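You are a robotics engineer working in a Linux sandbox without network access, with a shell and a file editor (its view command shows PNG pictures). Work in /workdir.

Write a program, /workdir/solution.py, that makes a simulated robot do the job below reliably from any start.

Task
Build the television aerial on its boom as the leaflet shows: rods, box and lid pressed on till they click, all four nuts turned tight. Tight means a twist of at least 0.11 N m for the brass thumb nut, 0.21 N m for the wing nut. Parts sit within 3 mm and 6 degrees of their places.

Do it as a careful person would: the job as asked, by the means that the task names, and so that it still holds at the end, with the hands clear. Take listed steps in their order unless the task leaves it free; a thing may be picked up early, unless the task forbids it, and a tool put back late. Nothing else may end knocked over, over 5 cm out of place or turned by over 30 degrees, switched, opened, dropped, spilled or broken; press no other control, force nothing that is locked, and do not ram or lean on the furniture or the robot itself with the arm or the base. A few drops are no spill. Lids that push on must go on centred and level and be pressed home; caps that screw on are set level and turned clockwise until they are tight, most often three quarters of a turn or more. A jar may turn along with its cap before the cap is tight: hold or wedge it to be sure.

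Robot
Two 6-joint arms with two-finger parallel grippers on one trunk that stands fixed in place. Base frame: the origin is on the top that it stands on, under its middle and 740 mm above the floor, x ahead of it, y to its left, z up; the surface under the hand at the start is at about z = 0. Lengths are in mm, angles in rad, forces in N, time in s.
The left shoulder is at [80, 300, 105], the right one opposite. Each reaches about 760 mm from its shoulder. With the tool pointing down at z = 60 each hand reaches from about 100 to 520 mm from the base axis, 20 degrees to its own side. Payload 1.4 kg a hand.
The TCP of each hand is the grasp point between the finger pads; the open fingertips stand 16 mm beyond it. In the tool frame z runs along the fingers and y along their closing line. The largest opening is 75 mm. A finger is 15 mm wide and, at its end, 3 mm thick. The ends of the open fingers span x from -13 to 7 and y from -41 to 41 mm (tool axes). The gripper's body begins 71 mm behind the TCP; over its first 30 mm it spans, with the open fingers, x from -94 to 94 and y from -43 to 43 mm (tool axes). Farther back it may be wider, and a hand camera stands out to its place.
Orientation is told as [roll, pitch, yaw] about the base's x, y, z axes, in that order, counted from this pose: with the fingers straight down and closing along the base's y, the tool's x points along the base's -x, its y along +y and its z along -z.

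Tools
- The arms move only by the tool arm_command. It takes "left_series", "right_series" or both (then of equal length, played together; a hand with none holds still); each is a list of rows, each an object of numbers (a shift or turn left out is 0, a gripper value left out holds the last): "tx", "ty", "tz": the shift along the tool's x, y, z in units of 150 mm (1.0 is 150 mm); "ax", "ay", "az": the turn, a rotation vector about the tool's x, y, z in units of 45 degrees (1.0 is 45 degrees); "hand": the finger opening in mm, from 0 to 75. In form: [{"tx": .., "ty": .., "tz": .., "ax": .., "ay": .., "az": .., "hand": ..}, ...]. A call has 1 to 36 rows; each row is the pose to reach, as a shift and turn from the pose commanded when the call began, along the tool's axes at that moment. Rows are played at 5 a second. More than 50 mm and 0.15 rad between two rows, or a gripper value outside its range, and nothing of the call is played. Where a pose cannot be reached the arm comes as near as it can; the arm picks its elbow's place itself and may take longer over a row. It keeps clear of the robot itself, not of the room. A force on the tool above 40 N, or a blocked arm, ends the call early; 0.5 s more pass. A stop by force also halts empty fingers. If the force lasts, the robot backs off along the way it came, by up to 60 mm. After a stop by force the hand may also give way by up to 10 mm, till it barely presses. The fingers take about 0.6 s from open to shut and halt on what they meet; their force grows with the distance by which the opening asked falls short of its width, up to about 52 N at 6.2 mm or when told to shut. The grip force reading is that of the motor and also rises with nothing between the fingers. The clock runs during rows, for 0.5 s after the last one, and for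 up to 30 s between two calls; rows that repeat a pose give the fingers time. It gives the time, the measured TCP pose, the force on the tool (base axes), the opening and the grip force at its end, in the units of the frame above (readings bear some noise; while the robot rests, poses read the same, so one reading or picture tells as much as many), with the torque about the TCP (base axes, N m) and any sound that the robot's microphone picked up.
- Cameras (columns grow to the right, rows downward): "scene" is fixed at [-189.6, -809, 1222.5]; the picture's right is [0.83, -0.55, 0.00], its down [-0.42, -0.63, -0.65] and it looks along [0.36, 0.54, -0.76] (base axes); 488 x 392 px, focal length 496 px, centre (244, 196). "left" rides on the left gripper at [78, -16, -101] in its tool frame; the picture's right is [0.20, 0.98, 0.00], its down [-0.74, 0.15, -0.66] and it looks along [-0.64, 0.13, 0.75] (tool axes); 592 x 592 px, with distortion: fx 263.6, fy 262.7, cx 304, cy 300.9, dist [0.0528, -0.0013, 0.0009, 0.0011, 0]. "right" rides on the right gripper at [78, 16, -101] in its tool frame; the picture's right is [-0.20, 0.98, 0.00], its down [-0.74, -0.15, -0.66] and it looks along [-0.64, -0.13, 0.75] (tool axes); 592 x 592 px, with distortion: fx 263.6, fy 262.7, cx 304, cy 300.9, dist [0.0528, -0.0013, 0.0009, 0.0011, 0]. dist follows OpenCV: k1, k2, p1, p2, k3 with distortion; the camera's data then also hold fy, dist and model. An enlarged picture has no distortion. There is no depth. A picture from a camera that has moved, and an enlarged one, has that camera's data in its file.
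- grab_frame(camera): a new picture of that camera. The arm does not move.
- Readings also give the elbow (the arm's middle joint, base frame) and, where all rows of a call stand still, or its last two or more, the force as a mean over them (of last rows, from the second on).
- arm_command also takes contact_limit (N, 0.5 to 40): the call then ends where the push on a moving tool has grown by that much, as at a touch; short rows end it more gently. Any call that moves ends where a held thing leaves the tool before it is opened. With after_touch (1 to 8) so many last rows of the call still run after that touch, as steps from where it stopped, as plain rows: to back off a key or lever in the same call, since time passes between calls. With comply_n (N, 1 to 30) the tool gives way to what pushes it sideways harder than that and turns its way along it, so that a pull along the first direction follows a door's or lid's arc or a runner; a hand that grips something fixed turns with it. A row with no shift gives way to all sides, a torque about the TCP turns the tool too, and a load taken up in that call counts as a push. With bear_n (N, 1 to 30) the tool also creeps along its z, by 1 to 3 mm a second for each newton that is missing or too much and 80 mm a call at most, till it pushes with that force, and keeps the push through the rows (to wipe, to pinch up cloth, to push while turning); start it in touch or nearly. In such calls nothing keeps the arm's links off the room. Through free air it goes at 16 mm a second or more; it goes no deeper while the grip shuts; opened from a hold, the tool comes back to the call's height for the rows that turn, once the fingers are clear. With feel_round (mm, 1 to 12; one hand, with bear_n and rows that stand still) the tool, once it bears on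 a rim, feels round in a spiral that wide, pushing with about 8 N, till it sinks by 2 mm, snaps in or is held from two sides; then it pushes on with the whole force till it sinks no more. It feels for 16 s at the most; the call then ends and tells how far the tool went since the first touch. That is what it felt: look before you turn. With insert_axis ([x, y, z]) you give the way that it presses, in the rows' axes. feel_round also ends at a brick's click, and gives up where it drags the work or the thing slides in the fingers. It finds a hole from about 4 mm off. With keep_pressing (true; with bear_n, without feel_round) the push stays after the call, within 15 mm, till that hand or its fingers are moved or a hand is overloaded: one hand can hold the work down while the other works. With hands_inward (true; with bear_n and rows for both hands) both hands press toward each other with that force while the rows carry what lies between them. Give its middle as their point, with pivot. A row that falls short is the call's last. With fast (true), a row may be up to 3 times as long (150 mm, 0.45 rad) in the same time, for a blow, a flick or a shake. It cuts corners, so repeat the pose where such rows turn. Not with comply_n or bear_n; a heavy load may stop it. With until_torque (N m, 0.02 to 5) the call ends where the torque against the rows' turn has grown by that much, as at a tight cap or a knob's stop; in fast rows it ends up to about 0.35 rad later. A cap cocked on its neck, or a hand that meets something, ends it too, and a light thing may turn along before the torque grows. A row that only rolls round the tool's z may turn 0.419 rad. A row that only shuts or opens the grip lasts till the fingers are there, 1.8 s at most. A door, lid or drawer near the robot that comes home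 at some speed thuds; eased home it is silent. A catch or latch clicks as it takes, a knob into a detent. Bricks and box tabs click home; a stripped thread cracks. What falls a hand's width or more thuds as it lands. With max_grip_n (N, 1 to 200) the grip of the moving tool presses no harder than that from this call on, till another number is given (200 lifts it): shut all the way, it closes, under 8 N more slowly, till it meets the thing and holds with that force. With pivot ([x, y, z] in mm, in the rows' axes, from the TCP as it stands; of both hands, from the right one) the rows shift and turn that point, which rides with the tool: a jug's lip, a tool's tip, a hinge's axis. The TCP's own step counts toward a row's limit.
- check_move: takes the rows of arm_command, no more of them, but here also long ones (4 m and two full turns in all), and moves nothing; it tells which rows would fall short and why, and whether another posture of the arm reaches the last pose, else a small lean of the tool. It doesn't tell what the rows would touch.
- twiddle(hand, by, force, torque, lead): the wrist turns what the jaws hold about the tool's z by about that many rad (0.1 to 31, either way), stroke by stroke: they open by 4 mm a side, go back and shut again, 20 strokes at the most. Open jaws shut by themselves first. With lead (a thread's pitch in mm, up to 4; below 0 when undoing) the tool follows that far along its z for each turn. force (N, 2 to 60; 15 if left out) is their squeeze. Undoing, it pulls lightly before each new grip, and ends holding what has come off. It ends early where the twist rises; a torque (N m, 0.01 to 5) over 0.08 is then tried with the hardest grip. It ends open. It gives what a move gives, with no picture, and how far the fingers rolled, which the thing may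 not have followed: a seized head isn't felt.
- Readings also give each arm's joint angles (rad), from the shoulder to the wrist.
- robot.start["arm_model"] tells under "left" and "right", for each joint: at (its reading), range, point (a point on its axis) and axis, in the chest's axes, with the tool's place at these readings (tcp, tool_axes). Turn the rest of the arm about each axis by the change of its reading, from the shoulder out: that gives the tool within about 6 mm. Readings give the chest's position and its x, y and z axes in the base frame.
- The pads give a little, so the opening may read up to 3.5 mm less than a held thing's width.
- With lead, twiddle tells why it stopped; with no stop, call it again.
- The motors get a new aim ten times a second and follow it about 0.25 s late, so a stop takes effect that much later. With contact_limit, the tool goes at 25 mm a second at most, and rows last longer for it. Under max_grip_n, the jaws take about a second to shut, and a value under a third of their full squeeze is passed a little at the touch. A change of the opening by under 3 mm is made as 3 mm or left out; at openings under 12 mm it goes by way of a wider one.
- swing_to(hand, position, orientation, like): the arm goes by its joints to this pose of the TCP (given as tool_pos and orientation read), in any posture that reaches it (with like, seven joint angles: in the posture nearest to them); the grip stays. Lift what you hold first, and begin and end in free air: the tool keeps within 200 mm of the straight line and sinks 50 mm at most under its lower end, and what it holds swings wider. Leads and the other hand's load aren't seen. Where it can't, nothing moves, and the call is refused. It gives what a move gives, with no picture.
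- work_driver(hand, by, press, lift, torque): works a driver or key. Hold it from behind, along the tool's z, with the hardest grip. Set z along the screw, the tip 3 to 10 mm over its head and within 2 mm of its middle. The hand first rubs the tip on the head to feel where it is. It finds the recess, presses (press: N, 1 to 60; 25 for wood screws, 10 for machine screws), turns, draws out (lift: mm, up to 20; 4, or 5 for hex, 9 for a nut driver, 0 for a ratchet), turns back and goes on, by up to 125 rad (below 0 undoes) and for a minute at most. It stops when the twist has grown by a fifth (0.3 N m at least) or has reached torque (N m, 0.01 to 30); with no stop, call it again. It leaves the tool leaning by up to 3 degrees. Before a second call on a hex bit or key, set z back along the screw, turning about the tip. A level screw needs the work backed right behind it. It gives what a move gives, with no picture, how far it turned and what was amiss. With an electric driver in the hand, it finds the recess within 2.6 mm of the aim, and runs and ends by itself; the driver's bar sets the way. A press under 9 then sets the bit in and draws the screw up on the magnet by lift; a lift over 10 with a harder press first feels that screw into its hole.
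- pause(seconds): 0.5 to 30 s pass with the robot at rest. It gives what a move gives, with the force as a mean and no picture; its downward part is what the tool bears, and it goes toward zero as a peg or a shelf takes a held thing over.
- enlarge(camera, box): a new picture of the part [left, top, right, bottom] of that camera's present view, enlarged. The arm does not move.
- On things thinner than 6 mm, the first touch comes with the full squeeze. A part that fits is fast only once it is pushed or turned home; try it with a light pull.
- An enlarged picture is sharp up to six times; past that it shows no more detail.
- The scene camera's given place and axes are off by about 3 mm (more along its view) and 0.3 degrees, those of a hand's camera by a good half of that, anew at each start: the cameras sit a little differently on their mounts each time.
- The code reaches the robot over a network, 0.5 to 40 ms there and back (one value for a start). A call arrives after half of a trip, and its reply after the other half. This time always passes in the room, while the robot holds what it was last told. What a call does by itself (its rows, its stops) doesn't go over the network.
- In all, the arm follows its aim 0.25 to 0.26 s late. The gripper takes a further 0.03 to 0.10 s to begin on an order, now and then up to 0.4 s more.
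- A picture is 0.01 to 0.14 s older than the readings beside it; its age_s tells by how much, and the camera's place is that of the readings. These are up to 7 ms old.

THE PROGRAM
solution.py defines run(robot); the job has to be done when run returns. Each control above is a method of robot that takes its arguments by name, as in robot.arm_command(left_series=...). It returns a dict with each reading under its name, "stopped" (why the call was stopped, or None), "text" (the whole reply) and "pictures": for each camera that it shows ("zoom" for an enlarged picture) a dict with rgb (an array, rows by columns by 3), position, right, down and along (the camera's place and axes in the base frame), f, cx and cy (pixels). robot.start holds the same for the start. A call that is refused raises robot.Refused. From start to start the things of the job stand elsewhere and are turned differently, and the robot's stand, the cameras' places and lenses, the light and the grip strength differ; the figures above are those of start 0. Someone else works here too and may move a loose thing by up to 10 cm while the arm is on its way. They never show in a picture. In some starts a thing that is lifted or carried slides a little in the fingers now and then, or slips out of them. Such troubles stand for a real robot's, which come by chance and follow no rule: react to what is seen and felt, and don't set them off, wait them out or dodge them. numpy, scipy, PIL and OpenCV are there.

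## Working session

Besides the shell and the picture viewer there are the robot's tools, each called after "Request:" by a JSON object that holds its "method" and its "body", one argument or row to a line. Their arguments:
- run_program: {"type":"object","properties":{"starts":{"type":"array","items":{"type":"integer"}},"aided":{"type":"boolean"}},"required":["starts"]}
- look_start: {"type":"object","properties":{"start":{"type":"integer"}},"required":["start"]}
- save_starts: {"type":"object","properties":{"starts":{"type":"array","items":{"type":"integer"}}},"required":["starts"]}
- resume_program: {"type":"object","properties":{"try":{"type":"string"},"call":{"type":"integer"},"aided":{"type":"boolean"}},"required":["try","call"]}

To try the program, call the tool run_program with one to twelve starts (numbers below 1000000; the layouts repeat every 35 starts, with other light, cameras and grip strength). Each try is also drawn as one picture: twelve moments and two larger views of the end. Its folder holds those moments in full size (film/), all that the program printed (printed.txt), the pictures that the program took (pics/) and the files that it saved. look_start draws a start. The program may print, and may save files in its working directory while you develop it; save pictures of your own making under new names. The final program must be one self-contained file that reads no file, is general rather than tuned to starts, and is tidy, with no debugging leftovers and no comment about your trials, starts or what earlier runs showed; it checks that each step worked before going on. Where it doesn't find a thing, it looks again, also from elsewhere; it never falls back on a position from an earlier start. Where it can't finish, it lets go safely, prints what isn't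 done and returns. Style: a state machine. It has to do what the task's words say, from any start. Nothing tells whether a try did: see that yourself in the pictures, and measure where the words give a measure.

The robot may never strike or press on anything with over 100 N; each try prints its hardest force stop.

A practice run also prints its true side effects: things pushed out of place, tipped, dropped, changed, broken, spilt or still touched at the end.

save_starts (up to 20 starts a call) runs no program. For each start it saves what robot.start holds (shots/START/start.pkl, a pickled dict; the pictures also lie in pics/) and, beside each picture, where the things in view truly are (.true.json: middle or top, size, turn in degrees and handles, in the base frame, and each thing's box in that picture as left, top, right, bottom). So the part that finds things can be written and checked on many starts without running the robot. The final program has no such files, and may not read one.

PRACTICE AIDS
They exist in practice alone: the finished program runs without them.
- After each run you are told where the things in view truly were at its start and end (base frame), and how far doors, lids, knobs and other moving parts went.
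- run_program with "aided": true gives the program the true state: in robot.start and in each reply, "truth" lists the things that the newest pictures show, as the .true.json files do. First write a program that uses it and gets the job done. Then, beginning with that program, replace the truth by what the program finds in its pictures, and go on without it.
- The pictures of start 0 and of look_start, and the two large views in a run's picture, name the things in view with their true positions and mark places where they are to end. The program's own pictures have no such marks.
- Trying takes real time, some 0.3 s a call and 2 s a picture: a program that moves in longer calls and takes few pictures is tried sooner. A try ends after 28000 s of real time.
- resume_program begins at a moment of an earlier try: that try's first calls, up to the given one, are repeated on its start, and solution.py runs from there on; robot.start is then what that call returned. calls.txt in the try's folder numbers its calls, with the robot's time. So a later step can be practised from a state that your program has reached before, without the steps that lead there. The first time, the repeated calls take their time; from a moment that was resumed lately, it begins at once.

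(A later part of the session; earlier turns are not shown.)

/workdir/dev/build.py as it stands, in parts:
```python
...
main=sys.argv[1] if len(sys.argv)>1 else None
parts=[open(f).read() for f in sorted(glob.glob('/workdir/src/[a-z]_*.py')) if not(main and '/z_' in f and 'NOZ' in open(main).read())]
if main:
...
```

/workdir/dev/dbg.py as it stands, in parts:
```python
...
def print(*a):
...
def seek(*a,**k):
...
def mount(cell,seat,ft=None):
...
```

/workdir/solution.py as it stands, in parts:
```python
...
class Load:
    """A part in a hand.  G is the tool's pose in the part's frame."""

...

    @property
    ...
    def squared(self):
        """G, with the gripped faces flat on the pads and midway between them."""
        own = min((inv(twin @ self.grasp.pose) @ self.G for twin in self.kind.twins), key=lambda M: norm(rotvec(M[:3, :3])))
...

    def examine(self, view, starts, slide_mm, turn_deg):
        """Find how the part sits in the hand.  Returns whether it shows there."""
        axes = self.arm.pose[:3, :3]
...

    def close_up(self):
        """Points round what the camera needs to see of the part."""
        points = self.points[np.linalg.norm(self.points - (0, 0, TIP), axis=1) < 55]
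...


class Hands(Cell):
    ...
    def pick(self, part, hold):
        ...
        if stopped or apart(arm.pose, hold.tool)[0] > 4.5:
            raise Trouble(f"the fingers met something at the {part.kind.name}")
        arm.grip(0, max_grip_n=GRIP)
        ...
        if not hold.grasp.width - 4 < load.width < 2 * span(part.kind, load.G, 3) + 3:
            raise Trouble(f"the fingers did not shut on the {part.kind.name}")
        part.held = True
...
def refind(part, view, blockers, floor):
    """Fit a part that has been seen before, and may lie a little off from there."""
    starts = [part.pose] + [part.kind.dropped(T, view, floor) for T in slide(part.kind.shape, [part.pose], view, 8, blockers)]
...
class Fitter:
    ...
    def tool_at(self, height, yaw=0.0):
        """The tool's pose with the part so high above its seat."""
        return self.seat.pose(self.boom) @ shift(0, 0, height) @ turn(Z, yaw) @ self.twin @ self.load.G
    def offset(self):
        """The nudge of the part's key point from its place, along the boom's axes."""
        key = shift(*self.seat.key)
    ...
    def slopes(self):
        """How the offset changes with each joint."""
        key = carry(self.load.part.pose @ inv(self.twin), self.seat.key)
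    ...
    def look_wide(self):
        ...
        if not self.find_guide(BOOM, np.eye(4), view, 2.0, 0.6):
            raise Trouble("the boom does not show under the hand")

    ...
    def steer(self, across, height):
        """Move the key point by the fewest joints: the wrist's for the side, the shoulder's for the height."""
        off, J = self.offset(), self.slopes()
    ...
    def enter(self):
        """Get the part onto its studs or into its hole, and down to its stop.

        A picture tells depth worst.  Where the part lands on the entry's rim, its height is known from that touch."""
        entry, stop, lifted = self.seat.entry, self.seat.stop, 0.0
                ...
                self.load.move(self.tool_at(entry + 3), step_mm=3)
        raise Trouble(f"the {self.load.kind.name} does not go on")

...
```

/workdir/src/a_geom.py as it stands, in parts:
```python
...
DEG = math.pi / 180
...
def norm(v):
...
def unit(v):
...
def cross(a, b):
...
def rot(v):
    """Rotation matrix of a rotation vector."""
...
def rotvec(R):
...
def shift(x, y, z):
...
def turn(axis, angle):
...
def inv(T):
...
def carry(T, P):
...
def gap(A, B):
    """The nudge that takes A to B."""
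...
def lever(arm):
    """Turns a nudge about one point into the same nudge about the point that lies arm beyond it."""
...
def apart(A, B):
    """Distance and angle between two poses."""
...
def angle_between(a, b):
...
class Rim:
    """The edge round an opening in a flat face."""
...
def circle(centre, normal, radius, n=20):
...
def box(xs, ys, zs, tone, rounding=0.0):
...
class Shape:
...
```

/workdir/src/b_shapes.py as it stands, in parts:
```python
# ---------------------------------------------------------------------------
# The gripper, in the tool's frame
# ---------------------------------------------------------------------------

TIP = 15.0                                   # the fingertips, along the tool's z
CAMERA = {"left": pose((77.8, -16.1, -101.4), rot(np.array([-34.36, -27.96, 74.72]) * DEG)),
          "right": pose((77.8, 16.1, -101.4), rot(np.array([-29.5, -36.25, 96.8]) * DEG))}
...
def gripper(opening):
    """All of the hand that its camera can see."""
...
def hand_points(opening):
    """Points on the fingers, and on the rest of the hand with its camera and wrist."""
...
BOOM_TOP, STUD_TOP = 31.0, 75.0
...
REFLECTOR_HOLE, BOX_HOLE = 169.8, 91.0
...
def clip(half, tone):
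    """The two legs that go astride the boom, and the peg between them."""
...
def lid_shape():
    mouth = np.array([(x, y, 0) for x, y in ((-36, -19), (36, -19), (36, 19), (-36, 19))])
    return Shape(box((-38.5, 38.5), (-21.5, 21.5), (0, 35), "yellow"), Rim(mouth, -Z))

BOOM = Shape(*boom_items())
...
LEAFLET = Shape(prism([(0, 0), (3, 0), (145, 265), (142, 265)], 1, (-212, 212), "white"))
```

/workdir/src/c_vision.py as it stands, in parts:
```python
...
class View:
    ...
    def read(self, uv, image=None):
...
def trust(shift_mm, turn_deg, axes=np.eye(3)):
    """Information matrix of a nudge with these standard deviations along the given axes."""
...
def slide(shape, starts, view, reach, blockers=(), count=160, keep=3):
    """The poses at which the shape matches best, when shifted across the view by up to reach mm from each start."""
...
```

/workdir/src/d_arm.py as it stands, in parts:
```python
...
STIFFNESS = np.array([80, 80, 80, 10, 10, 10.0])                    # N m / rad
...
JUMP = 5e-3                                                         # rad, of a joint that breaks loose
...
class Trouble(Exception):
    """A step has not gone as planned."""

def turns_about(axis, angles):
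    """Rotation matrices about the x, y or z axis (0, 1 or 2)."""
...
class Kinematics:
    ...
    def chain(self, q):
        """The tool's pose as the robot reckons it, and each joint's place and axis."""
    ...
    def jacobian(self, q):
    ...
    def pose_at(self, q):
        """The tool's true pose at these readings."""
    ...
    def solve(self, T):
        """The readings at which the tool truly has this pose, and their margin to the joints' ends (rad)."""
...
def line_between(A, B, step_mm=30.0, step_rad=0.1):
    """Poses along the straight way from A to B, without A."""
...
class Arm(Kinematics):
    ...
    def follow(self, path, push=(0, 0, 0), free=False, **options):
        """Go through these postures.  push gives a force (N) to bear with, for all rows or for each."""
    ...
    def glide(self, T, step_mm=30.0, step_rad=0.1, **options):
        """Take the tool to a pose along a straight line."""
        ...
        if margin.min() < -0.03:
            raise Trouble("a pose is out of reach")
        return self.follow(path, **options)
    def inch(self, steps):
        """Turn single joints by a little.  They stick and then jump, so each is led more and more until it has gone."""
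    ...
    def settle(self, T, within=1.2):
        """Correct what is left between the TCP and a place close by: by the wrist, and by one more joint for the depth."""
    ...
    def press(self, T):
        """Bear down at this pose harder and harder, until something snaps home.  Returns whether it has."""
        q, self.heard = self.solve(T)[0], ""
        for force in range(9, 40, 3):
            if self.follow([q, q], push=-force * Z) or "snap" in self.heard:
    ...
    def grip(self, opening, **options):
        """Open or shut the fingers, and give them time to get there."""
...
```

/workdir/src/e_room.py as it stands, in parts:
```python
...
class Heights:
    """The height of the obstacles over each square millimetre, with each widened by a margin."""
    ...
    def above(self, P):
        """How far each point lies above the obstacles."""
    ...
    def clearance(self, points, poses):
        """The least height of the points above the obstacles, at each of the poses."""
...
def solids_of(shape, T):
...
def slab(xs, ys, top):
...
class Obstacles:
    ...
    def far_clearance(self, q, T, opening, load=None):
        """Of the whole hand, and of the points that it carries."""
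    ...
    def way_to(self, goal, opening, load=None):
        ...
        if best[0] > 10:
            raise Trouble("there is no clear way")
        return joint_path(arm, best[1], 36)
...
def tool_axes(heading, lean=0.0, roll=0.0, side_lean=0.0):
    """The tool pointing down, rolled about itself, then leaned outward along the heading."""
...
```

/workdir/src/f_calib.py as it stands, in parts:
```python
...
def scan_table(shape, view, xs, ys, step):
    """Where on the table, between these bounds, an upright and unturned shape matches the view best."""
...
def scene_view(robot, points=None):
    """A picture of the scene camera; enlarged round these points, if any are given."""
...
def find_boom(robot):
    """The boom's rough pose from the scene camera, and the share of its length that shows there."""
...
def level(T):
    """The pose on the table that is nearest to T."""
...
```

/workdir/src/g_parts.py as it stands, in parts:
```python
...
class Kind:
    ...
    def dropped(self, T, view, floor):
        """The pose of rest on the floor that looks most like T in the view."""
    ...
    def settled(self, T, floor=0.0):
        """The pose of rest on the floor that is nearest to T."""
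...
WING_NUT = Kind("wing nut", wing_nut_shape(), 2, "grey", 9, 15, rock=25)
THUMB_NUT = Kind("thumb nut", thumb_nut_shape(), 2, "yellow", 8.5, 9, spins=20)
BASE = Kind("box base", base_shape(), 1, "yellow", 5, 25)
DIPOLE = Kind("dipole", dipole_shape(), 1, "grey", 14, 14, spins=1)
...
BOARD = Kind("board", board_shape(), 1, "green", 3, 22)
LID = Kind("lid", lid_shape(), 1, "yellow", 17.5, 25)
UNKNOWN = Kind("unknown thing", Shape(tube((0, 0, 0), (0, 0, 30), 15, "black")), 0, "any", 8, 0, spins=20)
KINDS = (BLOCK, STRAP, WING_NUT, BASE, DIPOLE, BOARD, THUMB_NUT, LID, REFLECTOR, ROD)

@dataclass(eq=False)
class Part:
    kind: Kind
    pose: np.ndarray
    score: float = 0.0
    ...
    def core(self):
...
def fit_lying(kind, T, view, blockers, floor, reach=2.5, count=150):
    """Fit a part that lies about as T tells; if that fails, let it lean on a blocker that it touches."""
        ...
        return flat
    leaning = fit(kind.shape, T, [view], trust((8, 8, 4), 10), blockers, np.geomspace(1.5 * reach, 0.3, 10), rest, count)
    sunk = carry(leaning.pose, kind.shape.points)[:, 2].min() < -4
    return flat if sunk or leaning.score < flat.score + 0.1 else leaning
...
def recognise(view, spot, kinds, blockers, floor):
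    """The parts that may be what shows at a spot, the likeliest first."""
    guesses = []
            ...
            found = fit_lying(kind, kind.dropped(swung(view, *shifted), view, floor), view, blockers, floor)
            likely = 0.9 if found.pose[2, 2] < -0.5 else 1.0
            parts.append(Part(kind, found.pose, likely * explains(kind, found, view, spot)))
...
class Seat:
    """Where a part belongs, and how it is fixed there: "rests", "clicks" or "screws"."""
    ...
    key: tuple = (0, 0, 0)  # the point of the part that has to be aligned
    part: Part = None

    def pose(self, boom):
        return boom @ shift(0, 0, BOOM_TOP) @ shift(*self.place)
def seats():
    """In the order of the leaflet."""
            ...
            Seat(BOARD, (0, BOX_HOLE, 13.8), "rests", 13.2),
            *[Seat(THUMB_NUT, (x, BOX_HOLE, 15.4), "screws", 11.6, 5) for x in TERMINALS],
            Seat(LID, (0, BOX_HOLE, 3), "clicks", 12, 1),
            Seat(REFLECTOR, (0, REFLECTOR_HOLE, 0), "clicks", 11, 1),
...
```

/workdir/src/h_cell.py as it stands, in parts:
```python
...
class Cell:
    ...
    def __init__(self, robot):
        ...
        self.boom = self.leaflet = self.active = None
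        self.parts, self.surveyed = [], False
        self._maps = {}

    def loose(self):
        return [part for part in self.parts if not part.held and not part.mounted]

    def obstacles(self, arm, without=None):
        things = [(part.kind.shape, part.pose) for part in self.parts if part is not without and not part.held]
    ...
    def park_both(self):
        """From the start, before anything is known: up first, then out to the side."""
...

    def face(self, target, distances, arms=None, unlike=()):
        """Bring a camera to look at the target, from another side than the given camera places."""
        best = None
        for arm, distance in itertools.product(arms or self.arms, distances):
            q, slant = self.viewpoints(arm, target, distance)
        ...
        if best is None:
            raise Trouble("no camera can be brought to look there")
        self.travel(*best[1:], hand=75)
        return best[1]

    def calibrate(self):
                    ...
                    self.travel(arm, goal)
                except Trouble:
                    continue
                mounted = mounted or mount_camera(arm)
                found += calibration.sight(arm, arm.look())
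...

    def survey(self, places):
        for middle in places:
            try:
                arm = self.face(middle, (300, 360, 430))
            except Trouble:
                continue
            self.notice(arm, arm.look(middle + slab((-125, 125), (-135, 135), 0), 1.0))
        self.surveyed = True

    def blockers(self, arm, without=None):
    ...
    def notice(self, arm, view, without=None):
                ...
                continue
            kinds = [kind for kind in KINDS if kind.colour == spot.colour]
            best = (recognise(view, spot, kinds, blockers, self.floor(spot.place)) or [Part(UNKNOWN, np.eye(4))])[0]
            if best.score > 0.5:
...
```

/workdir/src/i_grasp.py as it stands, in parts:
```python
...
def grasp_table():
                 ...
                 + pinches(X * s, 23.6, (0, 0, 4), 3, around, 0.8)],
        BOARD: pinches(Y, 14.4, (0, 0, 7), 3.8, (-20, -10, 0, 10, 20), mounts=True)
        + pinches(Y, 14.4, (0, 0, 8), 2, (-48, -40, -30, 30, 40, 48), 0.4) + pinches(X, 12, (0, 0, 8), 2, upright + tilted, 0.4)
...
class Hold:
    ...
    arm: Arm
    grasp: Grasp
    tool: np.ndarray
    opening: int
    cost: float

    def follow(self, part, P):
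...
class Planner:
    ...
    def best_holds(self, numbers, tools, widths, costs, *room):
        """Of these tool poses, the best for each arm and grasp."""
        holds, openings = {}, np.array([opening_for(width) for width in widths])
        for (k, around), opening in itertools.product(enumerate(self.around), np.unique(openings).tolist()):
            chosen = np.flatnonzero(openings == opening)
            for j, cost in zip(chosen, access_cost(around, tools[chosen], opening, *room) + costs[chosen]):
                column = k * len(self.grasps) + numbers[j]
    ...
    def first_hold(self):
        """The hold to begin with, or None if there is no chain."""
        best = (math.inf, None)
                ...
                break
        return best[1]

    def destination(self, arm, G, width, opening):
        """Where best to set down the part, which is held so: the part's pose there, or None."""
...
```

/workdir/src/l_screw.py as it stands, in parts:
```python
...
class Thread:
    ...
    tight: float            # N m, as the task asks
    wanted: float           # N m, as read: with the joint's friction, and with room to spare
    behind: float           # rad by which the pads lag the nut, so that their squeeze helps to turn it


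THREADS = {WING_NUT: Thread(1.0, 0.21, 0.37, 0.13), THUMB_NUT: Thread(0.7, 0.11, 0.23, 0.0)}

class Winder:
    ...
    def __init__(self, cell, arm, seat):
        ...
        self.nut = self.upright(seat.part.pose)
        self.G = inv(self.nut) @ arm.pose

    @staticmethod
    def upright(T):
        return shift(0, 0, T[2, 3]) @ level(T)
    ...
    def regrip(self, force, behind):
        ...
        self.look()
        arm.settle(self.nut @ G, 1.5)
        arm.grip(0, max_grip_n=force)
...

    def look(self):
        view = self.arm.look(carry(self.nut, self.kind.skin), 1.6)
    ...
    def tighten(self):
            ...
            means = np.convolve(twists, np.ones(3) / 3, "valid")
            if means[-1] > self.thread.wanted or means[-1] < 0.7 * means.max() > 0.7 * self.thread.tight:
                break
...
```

```bash
cd /workdir; cp -r src src_bak1; python - <<'E'
import re
def sub(f,a,b,n=1):
    s=open('src/'+f).read(); assert s.count(a)>=1,(f,a); open('src/'+f,'w').write(s.replace(a,b) if n==0 else s.replace(a,b,n))
sub('b_shapes.py','''    return Shape(box((-38.5, 38.5), (-21.5, 21.5), (0, 35), "yellow"), Rim(mouth, -Z))''',
'''    notches = [Rim(np.array([(s * 38.5, y, z) for y, z in ((-4.9, 0), (-4.9, 11.6), (4.9, 11.6), (4.9, 0))]), s * X) for s in (1, -1)]
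    return Shape(box((-38.5, 38.5), (-21.4, 21.4), (0, 33.6), "yellow"), box((-38.5, 38.5), (-21.4, 21.4), (33, 35), "yellow", 0.8),
                 Rim(mouth, -Z), *notches)''')
sub('i_grasp.py','BOARD: pinches(Y, 14.4, (0, 0, 7), 3.8,','BOARD: pinches(Y, 14.4, (0, 0, 7), 2.5,')
sub('g_parts.py','"screws", 11.6, 5)','"screws", 11.6, 5.5)')
sub('g_parts.py','Seat(LID, (0, BOX_HOLE, 3), "clicks", 12, 1)','Seat(LID, (0, BOX_HOLE, 3), "clicks", 6, 1)')
sub('g_parts.py','''    part: Part = None

''','''    part: Part = None       # once it may no longer be lifted off
    fixed: bool = False     # a click has been heard, or a tight nut's twist has been felt
    done: bool = False

''')
sub('g_parts.py','''    leaning = fit(kind.shape, T, [view], trust((8, 8, 4), 10), blockers, np.geomspace(1.5 * reach, 0.3, 10), rest, count)
''','''    expected = T if carry(T, kind.shape.points)[:, 2].min() > floor + 10 else rest
    leaning = fit(kind.shape, T, [view], trust((8, 8, 4), 10), blockers, np.geomspace(1.5 * reach, 0.3, 10), expected, count)
''')
sub('g_parts.py','''    """The parts that may be what shows at a spot, the likeliest first."""''','''    """The parts that may be what shows at a spot, the likeliest first.  kinds gives each kind's odds."""''')
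sub('g_parts.py','likely = 0.9 if found.pose[2, 2] < -0.5 else 1.0','likely = kinds[kind] * (0.9 if found.pose[2, 2] < -0.5 else 1.0)')
# cell
sub('h_cell.py','''        self.parts, self.surveyed = [], False
''','''        self.parts, self.surveyed = [], False
        self.looks = []                       # what has been looked at, and from where
        self.failed_holds = []                # tool poses at which a part could not be taken
''')
sub('h_cell.py','''    def obstacles(self, arm, without=None):''','''    def missing(self, kind):
        """Of how many parts of a kind it is not known where they are."""
        return kind.count - sum(part.kind is kind for part in self.parts)

    def doubtful(self):
        return [part for part in self.loose() if part.score < 0.6 or self.missing(part.kind) < 0]

    def forget(self, part):
        if part in self.parts:
            self.parts.remove(part)

    def lying_at(self, seat):
        """The loose parts that would be hard to get at once this seat is filled."""
        cover = Heights(solids_of(seat.kind.shape, seat.pose(self.boom)), 22)
        return [part for part in self.loose() if part.kind is not UNKNOWN
                and cover.above(part.core * (1, 1, 0) + circle((0, 0, 0), Z, part.kind.spread)).min() < 0]

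    def obstacles(self, arm, without=None):''')
sub('h_cell.py','''    def face(self, target, distances, arms=None, unlike=()):
        """Bring a camera to look at the target, from another side than the given camera places."""
        best = None
        for arm, distance in itertools.product(arms or self.arms, distances):''','''    def face(self, target, distances):
        """Bring a camera to look at the target, from another side than before."""
        best, unlike = None, [place for seen, place in self.looks if norm(seen - target) < 60][-3:]
        for arm, distance in itertools.product(self.arms, distances):''')
sub('h_cell.py','''        self.travel(*best[1:], hand=75)
        return best[1]
''','''        _, arm, goal = best
        self.looks.append((target, carry(arm.pose_at(goal), arm.mount[:3, 3])))
        self.travel(arm, goal, hand=75)
        return arm
''')
sub('h_cell.py','''    def survey(self, places):
        for middle in places:
            try:
                arm = self.face(middle, (300, 360, 430))
            except Trouble:
                continue
            self.notice(arm, arm.look(middle + slab((-125, 125), (-135, 135), 0), 1.0))
        self.surveyed = True
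''','''    def scan(self, place, distances=(300, 360, 430), half=130):
        """Look at a square of the table, if a camera can be brought there."""
        middle = place * (1, 1, 0)
        try:
            arm = self.face(middle, distances)
        except NoWay:
            return
        self.notice(arm, arm.look(middle + slab((-half, half), (-half, half), 0), 1.0))

    def look_again(self, part):
        """Find out anew what a thing is, from close by."""
        if part in self.parts:
            part.score = part.detail = 0.0
            self.scan(part.core, (200, 250, 320, 400), 85)
''')
sub('h_cell.py','raise Trouble("no camera can be brought to look there")','raise NoWay("no camera can be brought to look there")')
sub('h_cell.py','''                except Trouble:
                    continue
                mounted''','''                except NoWay:
                    continue
                mounted''')
sub('h_cell.py','''            kinds = [kind for kind in KINDS if kind.colour == spot.colour]
''','''            kinds = {kind: 1.0 if self.missing(kind) > 0 else 0.88 for kind in KINDS if kind.colour == spot.colour
                     and sum(part.kind is kind and (part.held or part.mounted) for part in self.parts) < kind.count}
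''')
sub('e_room.py','raise Trouble("there is no clear way")','raise NoWay("there is no clear way")')
sub('d_arm.py','''def turns_about(''','''class NoWay(Trouble):
    """A move could not be planned, so nothing has moved."""


def turns_about(''')
sub('d_arm.py','raise Trouble("a pose is out of reach")','raise NoWay("a pose is out of reach")')
sub('d_arm.py','''        q, self.heard = self.solve(T)[0], ""
        for force''','''        q = self.solve(T)[0]
        for force''')
# planner
sub('i_grasp.py','''        holds, openings = {}, np.array([opening_for(width) for width in widths])
''','''        holds, openings = {}, np.array([opening_for(width) for width in widths])
        for T in self.cell.failed_holds:
            costs = costs + 0.7 * (np.linalg.norm((tools - T)[:, :3] * (30, 30, 30, 1), axis=(1, 2)) < 20)
''')
sub('i_grasp.py','''    grasp: Grasp
    tool: np.ndarray
    opening: int
    cost: float
''','''    grasp: Grasp            # None for shut fingers that drag the part
    tool: np.ndarray
    opening: int
    cost: float
''')
sub('i_grasp.py','''        """The hold to begin with, or None if there is no chain."""''','''        """The cost of the chain, and the hold to begin it with, or None if there is no chain."""''')
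sub('i_grasp.py','''                break
        return best[1]
''','''                break
        return best
''')
open('src/i_grasp.py','a').write('''def find_pull(cell, part):
    """A place for the shut fingers behind a part, and the way along which they can drag it to a handier spot."""
    kind, tips, best = part.kind, hand_points(0)[0], (math.inf, None, None)
    balance, shadow = carry(part.pose, kind.balance) * (1, 1, 0), carry(part.pose, kind.skin) * (1, 1, 0)
    surroundings = balance + np.vstack([circle((0, 0, 0), Z, kind.spread + r) for r in (12, 25, 45)])
    heights = cell.obstacles(cell.arms[0], part).tight

    def badness(way):
        far = min(norm(balance + way - arm.base) for arm in cell.arms)
        return max(far - 450, 200 - far, 0) / 60 + 4 * np.mean(heights.above(surroundings + way) < 0)

    ways = [length * rot(Z * angle * DEG) @ X for angle in range(0, 360, 20) for length in (35, 60, 90)]
    ways = [way for way in ways if badness(way) < badness(0) - 0.2
            and heights.above(shadow + np.linspace(15 * unit(way), way, 8)[:, None]).min() >= 0]
    for way, arm in itertools.product(sorted(ways, key=badness)[:6], cell.arms):
        around, heading = cell.obstacles(arm, part), math.atan2(*(balance - arm.base)[1::-1])
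        for lean, roll in itertools.product((0, 0.3, 0.6, 0.8, 0.9, 1.0, 1.1), (0, 1.57, -1.57)):
            R = tool_axes(heading, lean, roll)
            T = pose(balance + 3 * Z - R @ (0, 0, TIP), R)
            T[2, 3] += 3 - carry(T, tips)[:, 2].min()
            while arm.solve(T)[1] > 0 and kind.shape.distance(carry(inv(part.pose) @ T, tips)).min() < 5:
                T = pose(-3 * unit(way)) @ T
            cost = access_cost(around, np.array([pose(way * k / 6) @ T for k in range(7)]), 0).max() + badness(way) + lean / 2
            if cost < best[0]:
                best = cost, Hold(arm, None, T, 0, cost), way
    return best[1:]


''')
E
tail -c 2300 src/i_grasp.py | head -8
cat > src/j_hands.py <<'E'
# ---------------------------------------------------------------------------
# Taking parts up, setting them down and dragging them
# ---------------------------------------------------------------------------

GRIP = 30.0                                  # N


class Load:
    """A part in a hand.  G is the tool's pose in the part's frame."""

    def __init__(self, cell, part, hold):
        self.cell, self.part, self.kind, self.arm, self.grasp = cell, part, part.kind, hold.arm, hold.grasp
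        self.opening, self.G = hold.opening, inv(part.pose) @ hold.arm.pose
        self.origin, self.width = hold.arm.pose, hold.arm.opening + 1

    @property
    def points(self):
        return carry(inv(self.G), self.kind.skin)

    @property
    def gone(self):
        return self.arm.opening < min(2.0, self.width - 2)

    def hand(self):
        return gripper(round(self.arm.opening + 1)), self.arm.pose

    def moved(self, stopped):
        self.part.pose = self.arm.pose @ inv(self.G)
        if stopped or self.gone:
            raise Trouble(f"a move with the {self.kind.name} was stopped: {stopped or 'it is gone'}")

    def move(self, T, **options):
        self.moved(self.arm.glide(T, **options))

    def lift(self, least=0.0):
        """Raise the part straight up, until it is above whatever is under it."""
        rise = max(least, 10 - self.cell.obstacles(self.arm).tight.clearance(self.points, self.arm.pose))
        if rise > 0:
            self.move(shift(0, 0, rise) @ self.arm.pose, step_mm=12)

    def carry_to(self, T):
        q, margin = self.arm.solve(T)
        if margin < 0:
            raise NoWay("a pose is out of reach")
        self.cell.travel(self.arm, q, self.points)
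        self.moved(None)

    def squared(self):
        """G, with the gripped faces flat on the pads and midway between them."""
        own = min((inv(twin @ self.grasp.pose) @ self.G for twin in self.kind.twins), key=lambda M: norm(rotvec(M[:3, :3])))
        pinch = (0, 0, TIP - 4)
        M = pose(pinch) @ turn(unit(cross(Y, own[1, :3])), angle_between(Y, own[1, :3])) @ pose(np.negative(pinch))
        return self.G @ M @ shift(0, -(own @ M)[1, 3], 0)

    def examine(self, view, starts, slide_mm, turn_deg):
        """Find how the part sits in the hand.  Returns whether it shows there."""
        axes = self.arm.pose[:3, :3]
        doubt = np.linalg.inv(trust((slide_mm, 0.6, slide_mm), (2, turn_deg, 2), axes))
        fits = []
        for G in starts:
            expected = self.arm.pose @ inv(G)
            about = lever(expected[:3, 3] - carry(self.arm.pose, (0, 0, TIP - 4)))
            fits.append(seek(self.kind.shape, expected, view, about @ doubt @ about.T, [self.hand()], 300))
        found = max(fits, key=lambda f: f.score)
        if found.score > 0.5:
            self.part.pose, self.G = found.pose, inv(found.pose) @ self.arm.pose
        return found.score > 0.5

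    def check(self, *guesses):
        """Look how the part sits in the hand: it may have slid or swung there."""
        if self.examine(self.arm.look(self.close_up(), 1.3), [*guesses, self.G], 2.0, 5.0):
            return
        pinch = shift(0, 0, TIP - 4)
        swings = [self.squared() @ pinch @ turn(Y, angle * DEG) @ inv(pinch) for angle in (0, 15, -15, 32, -32, 55, -55)]
        if not self.examine(self.arm.look(self.close_up(), 1.7), swings, 4.0, 8.0):
            raise Trouble(f"the {self.kind.name} does not show in the hand")

    def close_up(self):
        """Points round what the camera needs to see of the part."""
        points = self.points[np.linalg.norm(self.points - (0, 0, TIP), axis=1) < 55]
        return carry(self.arm.pose, points)


class Hands(Cell):
    def approach(self, part, hold):
        """Bring the hand near a part and look.  Returns whether the part still lies as it did."""
        arm, before = hold.arm, part.pose
        self.travel(arm, arm.solve(hold.tool @ shift(0, 0, -HOVER))[0], hand=hold.opening)
        view = arm.look()
        found = refind(part, view, self.blockers(arm), self.floor(part.core))
        if found.score > 0.55:
            hold.follow(part, found.pose)
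        else:
            self.forget(part)
        self.notice(arm, view, without=part)
        distance, angle = apart(before, part.pose)
        return part in self.parts and distance < 8 and angle < 0.2 and arm.solve(hold.tool)[1] > -0.01

    def close_on(self, part, hold):
        """Go the last way to a part and shut the fingers on it.  Returns the load."""
        arm = hold.arm
        stopped = arm.glide(hold.tool @ shift(0, 0, -14), step_mm=20)
        near = carry(part.pose, part.kind.skin)
        view = arm.look(near[np.linalg.norm(near - hold.tool[:3, 3], axis=1) < 60], 1.35)
        about = lever(part.pose[:3, 3] - hold.tool[:3, 3])
        found = seek(part.kind.shape, part.pose, view, about @ np.linalg.inv(trust(2, (0.6, 0.6, 2))) @ about.T, self.blockers(arm))
        if found.score > 0.6:
            hold.follow(part, found.pose)
        elif found.score < 0.3:
            raise Trouble(f"the {part.kind.name} is no longer under the hand")
        stopped = stopped or arm.glide(hold.tool, step_mm=5)
        arm.settle(hold.tool)
        if stopped or apart(arm.pose, hold.tool)[0] > 4.5:
            raise Trouble(f"the fingers met something at the {part.kind.name}")
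        arm.grip(0, max_grip_n=GRIP)
        load = Load(self, part, hold)
        if not hold.grasp.width - 4 < load.width < 2 * span(part.kind, load.G, 3) + 3:
            raise Trouble(f"the fingers did not shut on the {part.kind.name}")
        part.held = True
        return load

    def bring_over(self, load, P):
        """Carry the load to above a place.  Returns whether the place is still free, and the part sits as it did."""
        arm, before = load.arm, load.G
        load.carry_to(shift(0, 0, 30) @ P @ load.G)
        load.check()
        self.notice(arm, arm.look())
        distance, angle = apart(before, load.G)
        return distance < 3 and angle < 0.1 and self.obstacles(arm).tight.clearance(load.kind.skin, P) > -0.5

    def set_down(self, load, P):
        arm, T = load.arm, P @ load.G
        near = shift(0, 0, 5) @ T
        way = np.r_[line_between(arm.pose, near, 15), line_between(near, shift(0, 0, -1) @ T, 3)]
        load.moved(arm.follow(arm.solve(way)[0]))
        self.let_go(load, T @ shift(0, 0, -HOVER))
        load.part.pose = load.kind.settled(P)

    def put_back(self, load):
        """Lower the load where it was taken up until it touches, however it sits in the hand."""
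        arm = load.arm
        if apart(arm.pose, load.origin)[0] > 45:
            load.carry_to(shift(0, 0, 35) @ load.origin)
        arm.glide(shift(0, 0, 1.5) @ load.origin, step_mm=4, contact_limit=14)
        load.part.pose = arm.pose @ inv(load.G)
        self.let_go(load, arm.pose @ shift(0, 0, -HOVER))

    def let_go(self, load, clear):
        load.arm.grip(max(load.opening, min(load.arm.opening + 8, 75)))
        load.part.held = False
        load.arm.glide(clear, step_mm=15)

    def back_off(self, arm):
        """Open the fingers a little and draw the hand out, along itself or upward."""
        if arm.hand == 0:
            arm.grip(min(arm.opening + 14, 75))
        around = self.obstacles(arm)
        for clear in (arm.pose @ shift(0, 0, -45), shift(0, 0, 45) @ arm.pose, arm.pose @ shift(0, 0, -20)):
            if around.far_clearance(arm.q, arm.pose, arm.opening) < 25 and arm.solve(clear)[1] > 0:
                arm.glide(clear, step_mm=12)

    def drag(self, part, hold, way):
        end = pose(way) @ hold.tool
        for T in (shift(0, 0, 20) @ hold.tool, hold.tool, end, pose(35 * Z - 8 * unit(way)) @ end):
            if hold.arm.glide(T, step_mm=6):
                raise Trouble(f"the fingers met something as they dragged the {part.kind.name}")
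        part.pose = pose(way) @ part.pose

    def find_at_seat(self, arm, seat, T):
        """Look for a part on its seat or on the way to it, where it was last known to have the pose T.

        Returns its pose in the seat's frame, or None."""
        kind, place = seat.kind, seat.pose(self.boom)
        view = arm.look(carry(place, slab((-55, 55), (-60, 60), 10)), 1.0)
        blockers, about = self.blockers(arm, seat.part), lever(self.boom[:3, 3] - place[:3, 3])
        aim = seat.pose(self.boom)
        boom = seek(BOOM, self.boom, view, about @ np.linalg.inv(trust(2.0, 0.6)) @ about.T,
                    [thing for thing in blockers if thing[0] is not BOOM] + [(kind.shape, aim)])
        place = seat.pose(boom.pose if boom.score > 0.45 else self.boom)
        yaw = math.atan2(*(inv(aim) @ T)[1::-1, 0])
        yaws = (yaw + np.array([0, 30, -30, 60, -60, 90]) * DEG if kind is WING_NUT else [0.0])
        for heights, doubt in (((0,), trust(1.2, (2, 2, 6))), ((seat.stop + 3, seat.entry, seat.entry / 2), trust(3, 6))):
            fits = [seek(kind.shape, place @ shift(0, 0, height) @ turn(Z, a), view, np.linalg.inv(doubt), blockers, 250)
                    for height in heights for a in yaws]
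            found = max(fits, key=lambda f: f.score)
            if found.score > 0.55:
                return inv(place) @ found.pose
        return None


def refind(part, view, blockers, floor):
    """Fit a part that has been seen before, and may lie a little off from there."""
    starts = [part.pose] + [part.kind.dropped(T, view, floor) for T in slide(part.kind.shape, [part.pose], view, 8, blockers)]
    return max((fit_lying(part.kind, T, view, blockers, floor, 3.0, 300) for T in starts), key=lambda found: found.score)


E
sed -i '/^        aim = seat.pose(self.boom)$/d; s/+ \[(kind.shape, aim)\])/+ [(kind.shape, place)])/; s/(inv(aim) @ T)/(inv(place) @ T)/' src/j_hands.py
cat > src/k_mount.py <<'E'
# ---------------------------------------------------------------------------
# Bringing a held part onto its seat
# ---------------------------------------------------------------------------

FIRST_ROLL = -1.75                           # rad: the wrist's roll when it begins to turn a nut


class Search:
    """How likely the way in lies at each offset from where the pictures show it."""
    GRID = np.stack(np.mgrid[-3:3.1:0.25, -3:3.1:0.25], -1).reshape(-1, 2)
    CATCH = 0.9                              # mm by which a part may miss, and still go in

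    def __init__(self):
        self.odds = (1 + (self.GRID ** 2).sum(1) / 2) ** -2.5

    def catches(self, across, axes=(1, 1)):
        return 0.85 / (1 + (np.linalg.norm((self.GRID - across) * axes, axis=-1) / self.CATCH) ** 6)

    def best(self):
        return self.GRID[np.argmax(self.catches(self.GRID[:, None]) @ self.odds)]

    def missed(self, across, axes=(1, 1)):
        self.odds = self.odds * (1 - self.catches(across, axes))


class Fitter:
    """Is guided by pictures that show both the part and what it goes on.  boom is the boom's pose as this arm meets it."""

    def __init__(self, cell, load, seat):
        self.cell, self.load, self.arm, self.seat, self.boom = cell, load, load.arm, seat, cell.boom
        on_base = load.kind in (DIPOLE, BOARD, THUMB_NUT, LID)
        self.guide, self.guide_place = (BASE.shape, shift(0, BOX_HOLE, BOOM_TOP)) if on_base else (BOOM, np.eye(4))
        self.twin = np.eye(4)

    def can_reach(self):
        """Choose which way round the part goes on.  Returns whether the hand can take it there, held as it is."""
        seat, twins = self.seat, self.load.kind.twins
        if seat.fixing == "screws":
            twins = [turn(Z, yaw * DEG) for yaw in range(0, 360, 5)]
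        tools = np.array([seat.pose(self.cell.boom) @ shift(0, 0, 2.5) @ twin @ self.load.G for twin in twins])
        costs = access_cost(self.cell.obstacles(self.arm), tools, self.load.opening, seat.entry + 5, 20)
        if seat.fixing == "screws":
            costs += 5 * np.abs(self.arm.roll(self.arm.solve(tools)[0]) - FIRST_ROLL)
        self.twin = twins[np.argmin(costs)]
        return np.isfinite(costs.min())

    def tool_at(self, height):
        """The tool's pose with the part so high above its seat."""
        return self.seat.pose(self.boom) @ shift(0, 0, height) @ self.twin @ self.load.G

    def offset(self):
        """The nudge of the part's key point from its place, along the boom's axes."""
        key = shift(*self.seat.key)
        return gap(key, inv(self.seat.pose(self.boom)) @ self.arm.pose @ inv(self.load.G) @ inv(self.twin) @ key)

    @property
    def height(self):
        return self.offset()[2]

    def slopes(self):
        """How the offset changes with each joint."""
        key = carry(self.load.part.pose @ inv(self.twin), self.seat.key)
        return np.kron(np.eye(2), self.boom[:3, :3].T) @ lever(key - self.arm.pose[:3, 3]) @ self.arm.jacobian(self.arm.q)

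    def blockers(self, without):
        move = self.boom @ inv(self.cell.boom)
        things = [(part.kind.shape, move @ part.pose) for part in self.cell.parts if part.mounted]
        things += [(self.load.kind.shape, self.load.part.pose), (BOOM, self.boom), self.load.hand()]
        return [thing for thing in things if thing[0] is not without]

    def find_guide(self, shape, place, view, shift_mm, turn_deg):
        expected = self.boom @ place
        about = lever(expected[:3, 3] - self.seat.pose(self.boom)[:3, 3])
        found = seek(shape, expected, view, about @ np.linalg.inv(trust(shift_mm, turn_deg)) @ about.T, self.blockers(shape))
        if found.score > 0.45:
            self.boom = found.pose @ inv(place)
        return found.score > 0.45

    def look_close(self):
        seat = np.clip(self.load.kind.skin, (-42, -42, -15), (42, 42, 0))
        if self.guide is BOOM and self.seat.fixing == "clicks":
            seat = np.r_[seat, [(0, -52, 0)]]
        view = self.arm.look(np.r_[self.load.close_up(), carry(self.seat.pose(self.boom), seat)], 1.1)
        if not self.load.examine(view, [self.load.G], 0.6, 1.0):
            self.load.check()
        self.find_guide(self.guide, self.guide_place, view, (1.0, 1.0, 0.1), 0.1)

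    def hover(self):
        """Carry the part to above its seat, and look at both."""
        points = carry(self.seat.pose(self.boom), self.load.kind.skin)
        self.load.carry_to(self.tool_at(max(self.seat.entry + 14, 8 - self.cell.obstacles(self.arm).loose.above(points).min())))
        self.load.check()
        if not any(self.find_guide(BOOM, np.eye(4), self.arm.look(), mm, 0.6) for mm in (2.0, 5.0)):
            raise Trouble("the boom does not show under the hand")

    def steer(self, across, height):
        """Move the key point by the fewest joints: the wrist's for the side, the shoulder's for the height."""
        off, J = self.offset(), self.slopes()
        miss = np.r_[np.subtract(across, off[:2]), height - off[2], -off[5]]
        miss[2:] *= np.abs(miss[2:]) > (1.2, 0.009 if self.seat.fixing != "screws" else np.inf)
        joints = [3, 4] + [1] * bool(miss[2]) + [5] * bool(miss[3])
        rows = [0, 1] + [2] * bool(miss[2]) + [5] * bool(miss[3])
        steps = np.zeros(6)
        steps[joints] = np.linalg.solve(J[np.ix_(rows, joints)], miss[np.minimum(rows, 3)])
        self.load.moved(self.arm.inch(steps))
        return np.abs(steps).max() > JUMP / 2

    def shoulder_step(self, height):
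        """The shoulder alone raises or lowers the part nearly on its line."""
        return np.eye(6)[1] * (height - self.height) / self.slopes()[2, 1]

    def line_up(self, across):
        """Hold the part just above its entry, so that it will come down this far beside the middle."""
        entry = self.seat.entry
        for _ in range(5):
            self.look_close()
            off, drift = self.offset(), self.slopes()[:2, 1] / self.slopes()[2, 1]
            if norm(off[3:5]) > 0.06:
                self.load.move(self.tool_at(entry + 3.5), step_mm=4, step_rad=0.03)
                continue
            close = norm(off[:2] - (off[2] - entry) * drift - across) < 0.45 and off[2] > entry
            if close and (abs(off[5]) < 0.015 or self.seat.fixing == "screws") or not self.steer(across + 2.5 * drift, entry + 2.5):
                return

    def enter(self):
        """Get the part onto its studs or into its hole, and down to its stop.

        A picture tells depth worst.  Where the part lands on the entry's rim, its height is known from that touch."""
        entry, stop, lifted, search = self.seat.entry, self.seat.stop, 0.0, Search()
        self.arm.heard = ""
        self.load.move(self.tool_at(entry + 3), step_mm=4, step_rad=0.03)
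        for _ in range(14):
            self.line_up(search.best())
            self.load.moved(self.arm.follow(self.arm.q + np.outer((0.5, 1), self.shoulder_step(entry - 5.5))))
            self.look_close()
            if self.height > entry - 2.8 and "snap" not in self.arm.heard:
                lift = np.clip(lifted + self.height + 0.4 - entry, -2, 2) - lifted
                sight = carry(self.arm.pose, self.arm.mount[:3, 3]) - self.seat.pose(self.boom)[:3, 3] - entry * Z
                self.boom, lifted = pose(sight * lift / sight[2]) @ self.boom, lifted + lift
                search.missed(self.offset()[:2])
                self.load.moved(self.arm.inch(self.shoulder_step(entry + 2.5)))
                continue
            self.load.move(self.tool_at(stop - 2), step_mm=3)
            self.look_close()
            if self.height < stop + 2.8 or "snap" in self.arm.heard:
                return
            search.missed(self.offset()[:2], (0, 1) if self.seat.fixing == "clicks" else (1, 1))
            self.load.move(self.tool_at(entry + 3), step_mm=3)
        raise Trouble(f"the {self.load.kind.name} does not go on")

    def press(self):
        """Returns whether the part has clicked home."""
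        return "snap" in self.arm.heard or self.arm.press(self.tool_at(self.height))


E
python - <<'E'
def sub(f,a,b,n=1):
    s=open('/workdir/src/'+f).read(); assert s.count(a)>=1,(f,a); open('/workdir/src/'+f,'w').write(s.replace(a,b,n))
sub('l_screw.py','''

@dataclass
class Thread:''','''# ---------------------------------------------------------------------------
# Turning a nut tight
# ---------------------------------------------------------------------------

@dataclass
class Thread:''')
sub('l_screw.py','''    wanted: float           # N m, as read: with the joint's friction, and with room to spare
''','')
sub('l_screw.py','Thread(1.0, 0.21, 0.37, 0.13), THUMB_NUT: Thread(0.7, 0.11, 0.23, 0.0)','Thread(1.0, 0.21, 0.13), THUMB_NUT: Thread(0.7, 0.11, 0.0)')
sub('l_screw.py','''        self.G = inv(self.nut) @ arm.pose

    @staticmethod''','''        self.G = inv(self.nut) @ arm.pose
        self.wanted = 1.35 * self.thread.tight + STIFFNESS[5] * np.clip(arm.friction[5], 0.007, 0.016)   # as read

    @staticmethod''')
sub('l_screw.py','self.thread.wanted','self.wanted',5)
sub('l_screw.py','arm.settle(self.nut @ G, 1.5)','arm.settle(self.nut @ G, 2.2)')
sub('l_screw.py','''    def look(self):''','''    def come_down(self):
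        """Bring the open hand from free air round a nut that has been let go, and take hold."""
        arm = self.arm
        twin = max(self.kind.twins, key=lambda twin: arm.solve(self.nut @ twin @ self.grasp.pose)[1])
        self.nut = self.nut @ twin
        self.cell.travel(arm, arm.solve(shift(0, 0, 30) @ self.nut @ self.grasp.pose)[0], hand=self.opening)
        self.look()
        if arm.glide(self.nut @ self.grasp.pose, step_mm=6):
            raise Trouble(f"the fingers met something at the {self.kind.name}")
        self.regrip(GRIP, 0.0)

    def look(self):''')
open('/workdir/src/l_screw.py','a').write('\n\n')
E
cat > src/z_job.py <<'E'
# ---------------------------------------------------------------------------
# The job, as a state machine
# ---------------------------------------------------------------------------

class Job:
    """Each state is a method that returns the next state, or None at the end."""
    SETBACKS, MOVES, SEARCHES = 10, 24, 3    # allowed for one seat

    def __init__(self, robot):
        self.cell, self.seats = Hands(robot), seats()
        self.seat = self.part = self.planner = self.hold = self.load = self.fitter = self.way = None
        self.aside = False                   # the part is only to be moved out of the way
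        self.at_seat = False                 # the part has been brought over its seat
        self.setbacks = self.moves = self.searches = 0

    def run(self, state):
        while state:
            try:
                state = state()
            except Trouble as trouble:
                print(f"{state.__name__}: {trouble}")
                self.setbacks += 1
                state = self.after_trouble(state)

    def after_trouble(self, state):
        if state == self.finish:
            return self.report if self.setbacks > self.SETBACKS + 6 else self.finish
        if self.setbacks > self.SETBACKS:
            return self.finish
        if state in (self.approach, self.pick, self.drag):
            self.cell.failed_holds.append(self.hold.tool)
        return state if state in (self.set_up, self.calibrate, self.survey) else self.recover

    # Getting to know the room

    def set_up(self):
        cell = self.cell
        cell.park_both()
        cell.boom, share = find_boom(cell.robot)
        cell.leaflet, _ = scan_table(LEAFLET, scene_view(cell.robot), (520, 650), (-550, 550), 6)
        if share < 0.15:
            raise Trouble("the boom does not show")
        return self.calibrate

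    def calibrate(self):
        self.cell.calibrate()
        return self.survey

    def survey(self):
        cell = self.cell
        for place in cell.tiles():
            cell.scan(place)
        for part in cell.doubtful()[:8]:
            cell.look_again(part)
        cell.surveyed = not any(cell.missing(kind) > 0 for kind in (LID, DIPOLE, BASE))
        return self.choose

    def search(self):
        """Look for the part that is wanted next: at doubtful things first, then all over the table."""
        cell, kind = self.cell, self.seat.kind
        self.searches += 1
        alike = [part for part in cell.loose() if part.kind.colour == kind.colour and self.searches > 1]
        looks = [functools.partial(cell.look_again, part) for part in cell.doubtful() + alike]
        for look in looks + [functools.partial(cell.scan, place) for place in cell.tiles()]:
            look()
            if any(part.kind is kind for part in cell.loose()):
                return self.choose
        return self.search if self.searches < self.SEARCHES else self.finish

    def look_round(self):
        """Look for a part round the place where it was last known to be."""
        cell, part = self.cell, self.part
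        cell.forget(part)
        for offset in ((0, 0, 0), (0, 0, 0), (90, 0, 0), (-90, 0, 0), (0, 100, 0), (0, -100, 0)):
            if cell.missing(part.kind) > 0:
                cell.scan(part.core + offset, (260, 320, 400))
        return self.choose

    # Bringing a part to its seat

    def choose(self):
        cell = self.cell
        waiting = [seat for seat in self.seats if not seat.done]
        self.moves += 1
        if not waiting or self.moves > self.MOVES:
            return self.finish
        self.seat, self.at_seat = waiting[0], False
        if self.seat.part:
            return self.check_seat
        fitting = [part for part in cell.loose() if part.kind is self.seat.kind]
        if not fitting:
            return self.search
        fitting.sort(key=lambda part: (part is not self.part, part.score < 0.6, norm(part.core - self.seat.pose(cell.boom)[:3, 3])))
        in_the_way = cell.lying_at(self.seat) if self.moves < self.MOVES / 2 else []
        for part in in_the_way + fitting:
            seat = next((seat for seat in waiting if seat.kind is part.kind), None)
            if seat and self.plan(part, seat):
                self.aside = seat is not self.seat or any(other is not part for other in in_the_way)
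                return self.approach
        self.part = fitting[0]
        return self.look_round

    def plan(self, part, seat):
        """Find a hold that begins a chain to the seat, or else a way to drag the part.  Returns whether there is one."""
        self.part, self.planner = part, Planner(self.cell, part, seat)
        cost, self.hold = self.planner.first_hold()
        if cost > 5.5:
            hold, self.way = find_pull(self.cell, part)
            self.hold = hold or self.hold
        return self.hold is not None

    def approach(self):
        if self.cell.approach(self.part, self.hold):
            return self.pick if self.hold.grasp else self.drag
        return self.choose if self.part in self.cell.parts else self.look_round

    def drag(self):
        self.cell.drag(self.part, self.hold, self.way)
        return self.look_round

    def pick(self):
        self.load = load = self.cell.close_on(self.part, self.hold)
        load.lift(30)
        load.check(load.squared())
        self.fitter = Fitter(self.cell, load, self.seat)
        return self.fit if load.grasp.mounts and not self.aside and self.fitter.can_reach() else self.put_down

    def put_down(self):
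        load = self.load
        for _ in range(3):
            place = Planner(self.cell, self.part, self.planner.seat).destination(load.arm, load.G, load.width, load.opening)
            if place is not None and self.cell.bring_over(load, place):
                self.cell.set_down(load, place)
                self.load = None
                return self.choose
        self.cell.failed_holds.append(self.hold.tool)
        return self.put_back

    def put_back(self):
        self.cell.put_back(self.load)
        self.load = None
        return self.look_round

    def fit(self):
        self.at_seat = True
        self.fitter.hover()
        if not self.fitter.can_reach():
            raise Trouble(f"the {self.part.kind.name} has slid too far in the hand")
        self.fitter.enter()
        return {"rests": self.release, "clicks": self.press, "screws": self.screw}[self.seat.fixing]

    def press(self):
        self.seat.fixed = self.fitter.press()
        if not self.seat.fixed:
            raise Trouble(f"the {self.part.kind.name} has not clicked")
        return self.release

    def release(self):
        load, self.load = self.load, None
        self.seat.part, load.part.mounted = load.part, True
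        self.cell.let_go(load, shift(0, 0, 45) @ load.arm.pose)
        return self.check_seat

    def screw(self):
        """Turn tight the nut that is in the hand, or the one that has been left on its stud."""
        seat, load, self.load = self.seat, self.load, None
        seat.part, self.part.held, self.part.mounted = self.part, False, True
        winder = Winder(self.cell, self.fitter.arm, seat)
        if load is None:
            winder.come_down()
        winder.run_down()
        seat.fixed, seat.part.pose = True, winder.nut
        winder.arm.grip(winder.opening)
        winder.arm.glide(shift(0, 0, 45) @ winder.arm.pose, step_mm=15)
        return self.check_seat

    def check_seat(self):
        """See how the part lies on its seat, now that it has been let go."""
        cell, seat, part = self.cell, self.seat, self.part
        place = seat.pose(cell.boom)
        found = cell.find_at_seat(cell.active, seat, part.pose) if seat.part and cell.active else None
        for _ in range(2):
            if found is None:
                found = cell.find_at_seat(cell.face(place[:3, 3], (190, 240, 300)), seat, part.pose)
        off = carry(np.eye(4) if found is None else found, seat.key) - seat.key
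        on_line = found is not None and norm(off[:2]) < 3 and found[2, 2] > math.cos(8 * DEG)
        if seat.fixed or on_line and seat.fixing == "rests" and off[2] < 3:
            part.pose = place @ level(found) @ shift(*-level(found)[:3, 3]) if on_line and seat.fixing == "screws" else place
            return self.tick_off
        if found is not None:
            part.pose = place @ found
        if on_line and seat.fixing == "screws" and off[2] < seat.entry - 2:
            return self.screw
        seat.part, part.mounted = None, False
        return self.look_round if found is None else self.choose

    def tick_off(self):
        self.seat.part, self.part.mounted, self.seat.done = self.part, True, True
        self.setbacks = self.moves = self.searches = 0
        if all(seat.done for seat in self.seats if seat.kind is self.part.kind):
            for part in self.cell.loose():
                if part.kind is self.part.kind:
                    part.kind, part.pose, part.score = UNKNOWN, shift(*part.core[:2], 0), 0.0
        return self.choose

    # Setbacks, and the end

    def recover(self):
        """Get the hand into free air, and find out where the part has got to."""
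        load, arm = self.load, self.cell.active
        if load:
            arm.grip(0)
            load.part.pose = arm.pose @ inv(load.G)
            if not load.gone:
                return self.recover_load
            self.load, load.part.held = None, False
        if arm:
            self.cell.back_off(arm)
        if self.part is None or self.seat.done:
            return self.choose
        near_seat = norm((self.part.core - self.seat.pose(self.cell.boom)[:3, 3])[:2]) < 45
        return self.check_seat if self.at_seat and near_seat or self.seat.part else self.look_round

    def recover_load(self):
        load = self.load
        if "snap" in load.arm.heard and self.at_seat:
            self.seat.fixed = True
            return self.release
        load.lift()
        try:
            load.check()
        except Trouble:
            return self.put_back
        self.at_seat = False
        return self.put_down if self.setbacks < self.SETBACKS - 2 else self.put_back

    def finish(self):
        cell, load, self.load = self.cell, self.load, None
        if load and not load.gone:
            load.lift()
            cell.put_back(load)
        if cell.active:
            cell.back_off(cell.active)
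            cell.park()
        return self.report

    def report(self):
        waiting = [seat.kind.name for seat in self.seats if not seat.done]
        print("Not done: " + ", ".join(waiting) if waiting else "The aerial is built.")


def run(robot):
    job = Job(robot)
    job.run(job.set_up)
E
python dev/build.py && python -c "import solution"; grep -n "surveyed" src/*.py
```

```text
== number)
                cost = access_cost(around, frames[chosen] @ P @ twin @ G, opening) + 2 * tilt
                better = chosen[cost < costs[chosen]]
                poses[better], costs[chosen] = frames[better] @ P @ twin, np.minimum(costs[chosen], cost)
        while True:
            total = costs + self.values()[1]
            best = np.argmin(total)
            if best in self.checked or total[best] == np.inf:
src/h_cell.py:15:        self.parts, self.surveyed = [], False
src/h_cell.py:42:        key = (arm.side, self.surveyed, self.boom.tobytes(), b"".join(T.tobytes() for _, T in things))
src/h_cell.py:47:            if not self.surveyed:
src/z_job.py:55:        cell.surveyed = not any(cell.missing(kind) > 0 for kind in (LID, DIPOLE, BASE))
```

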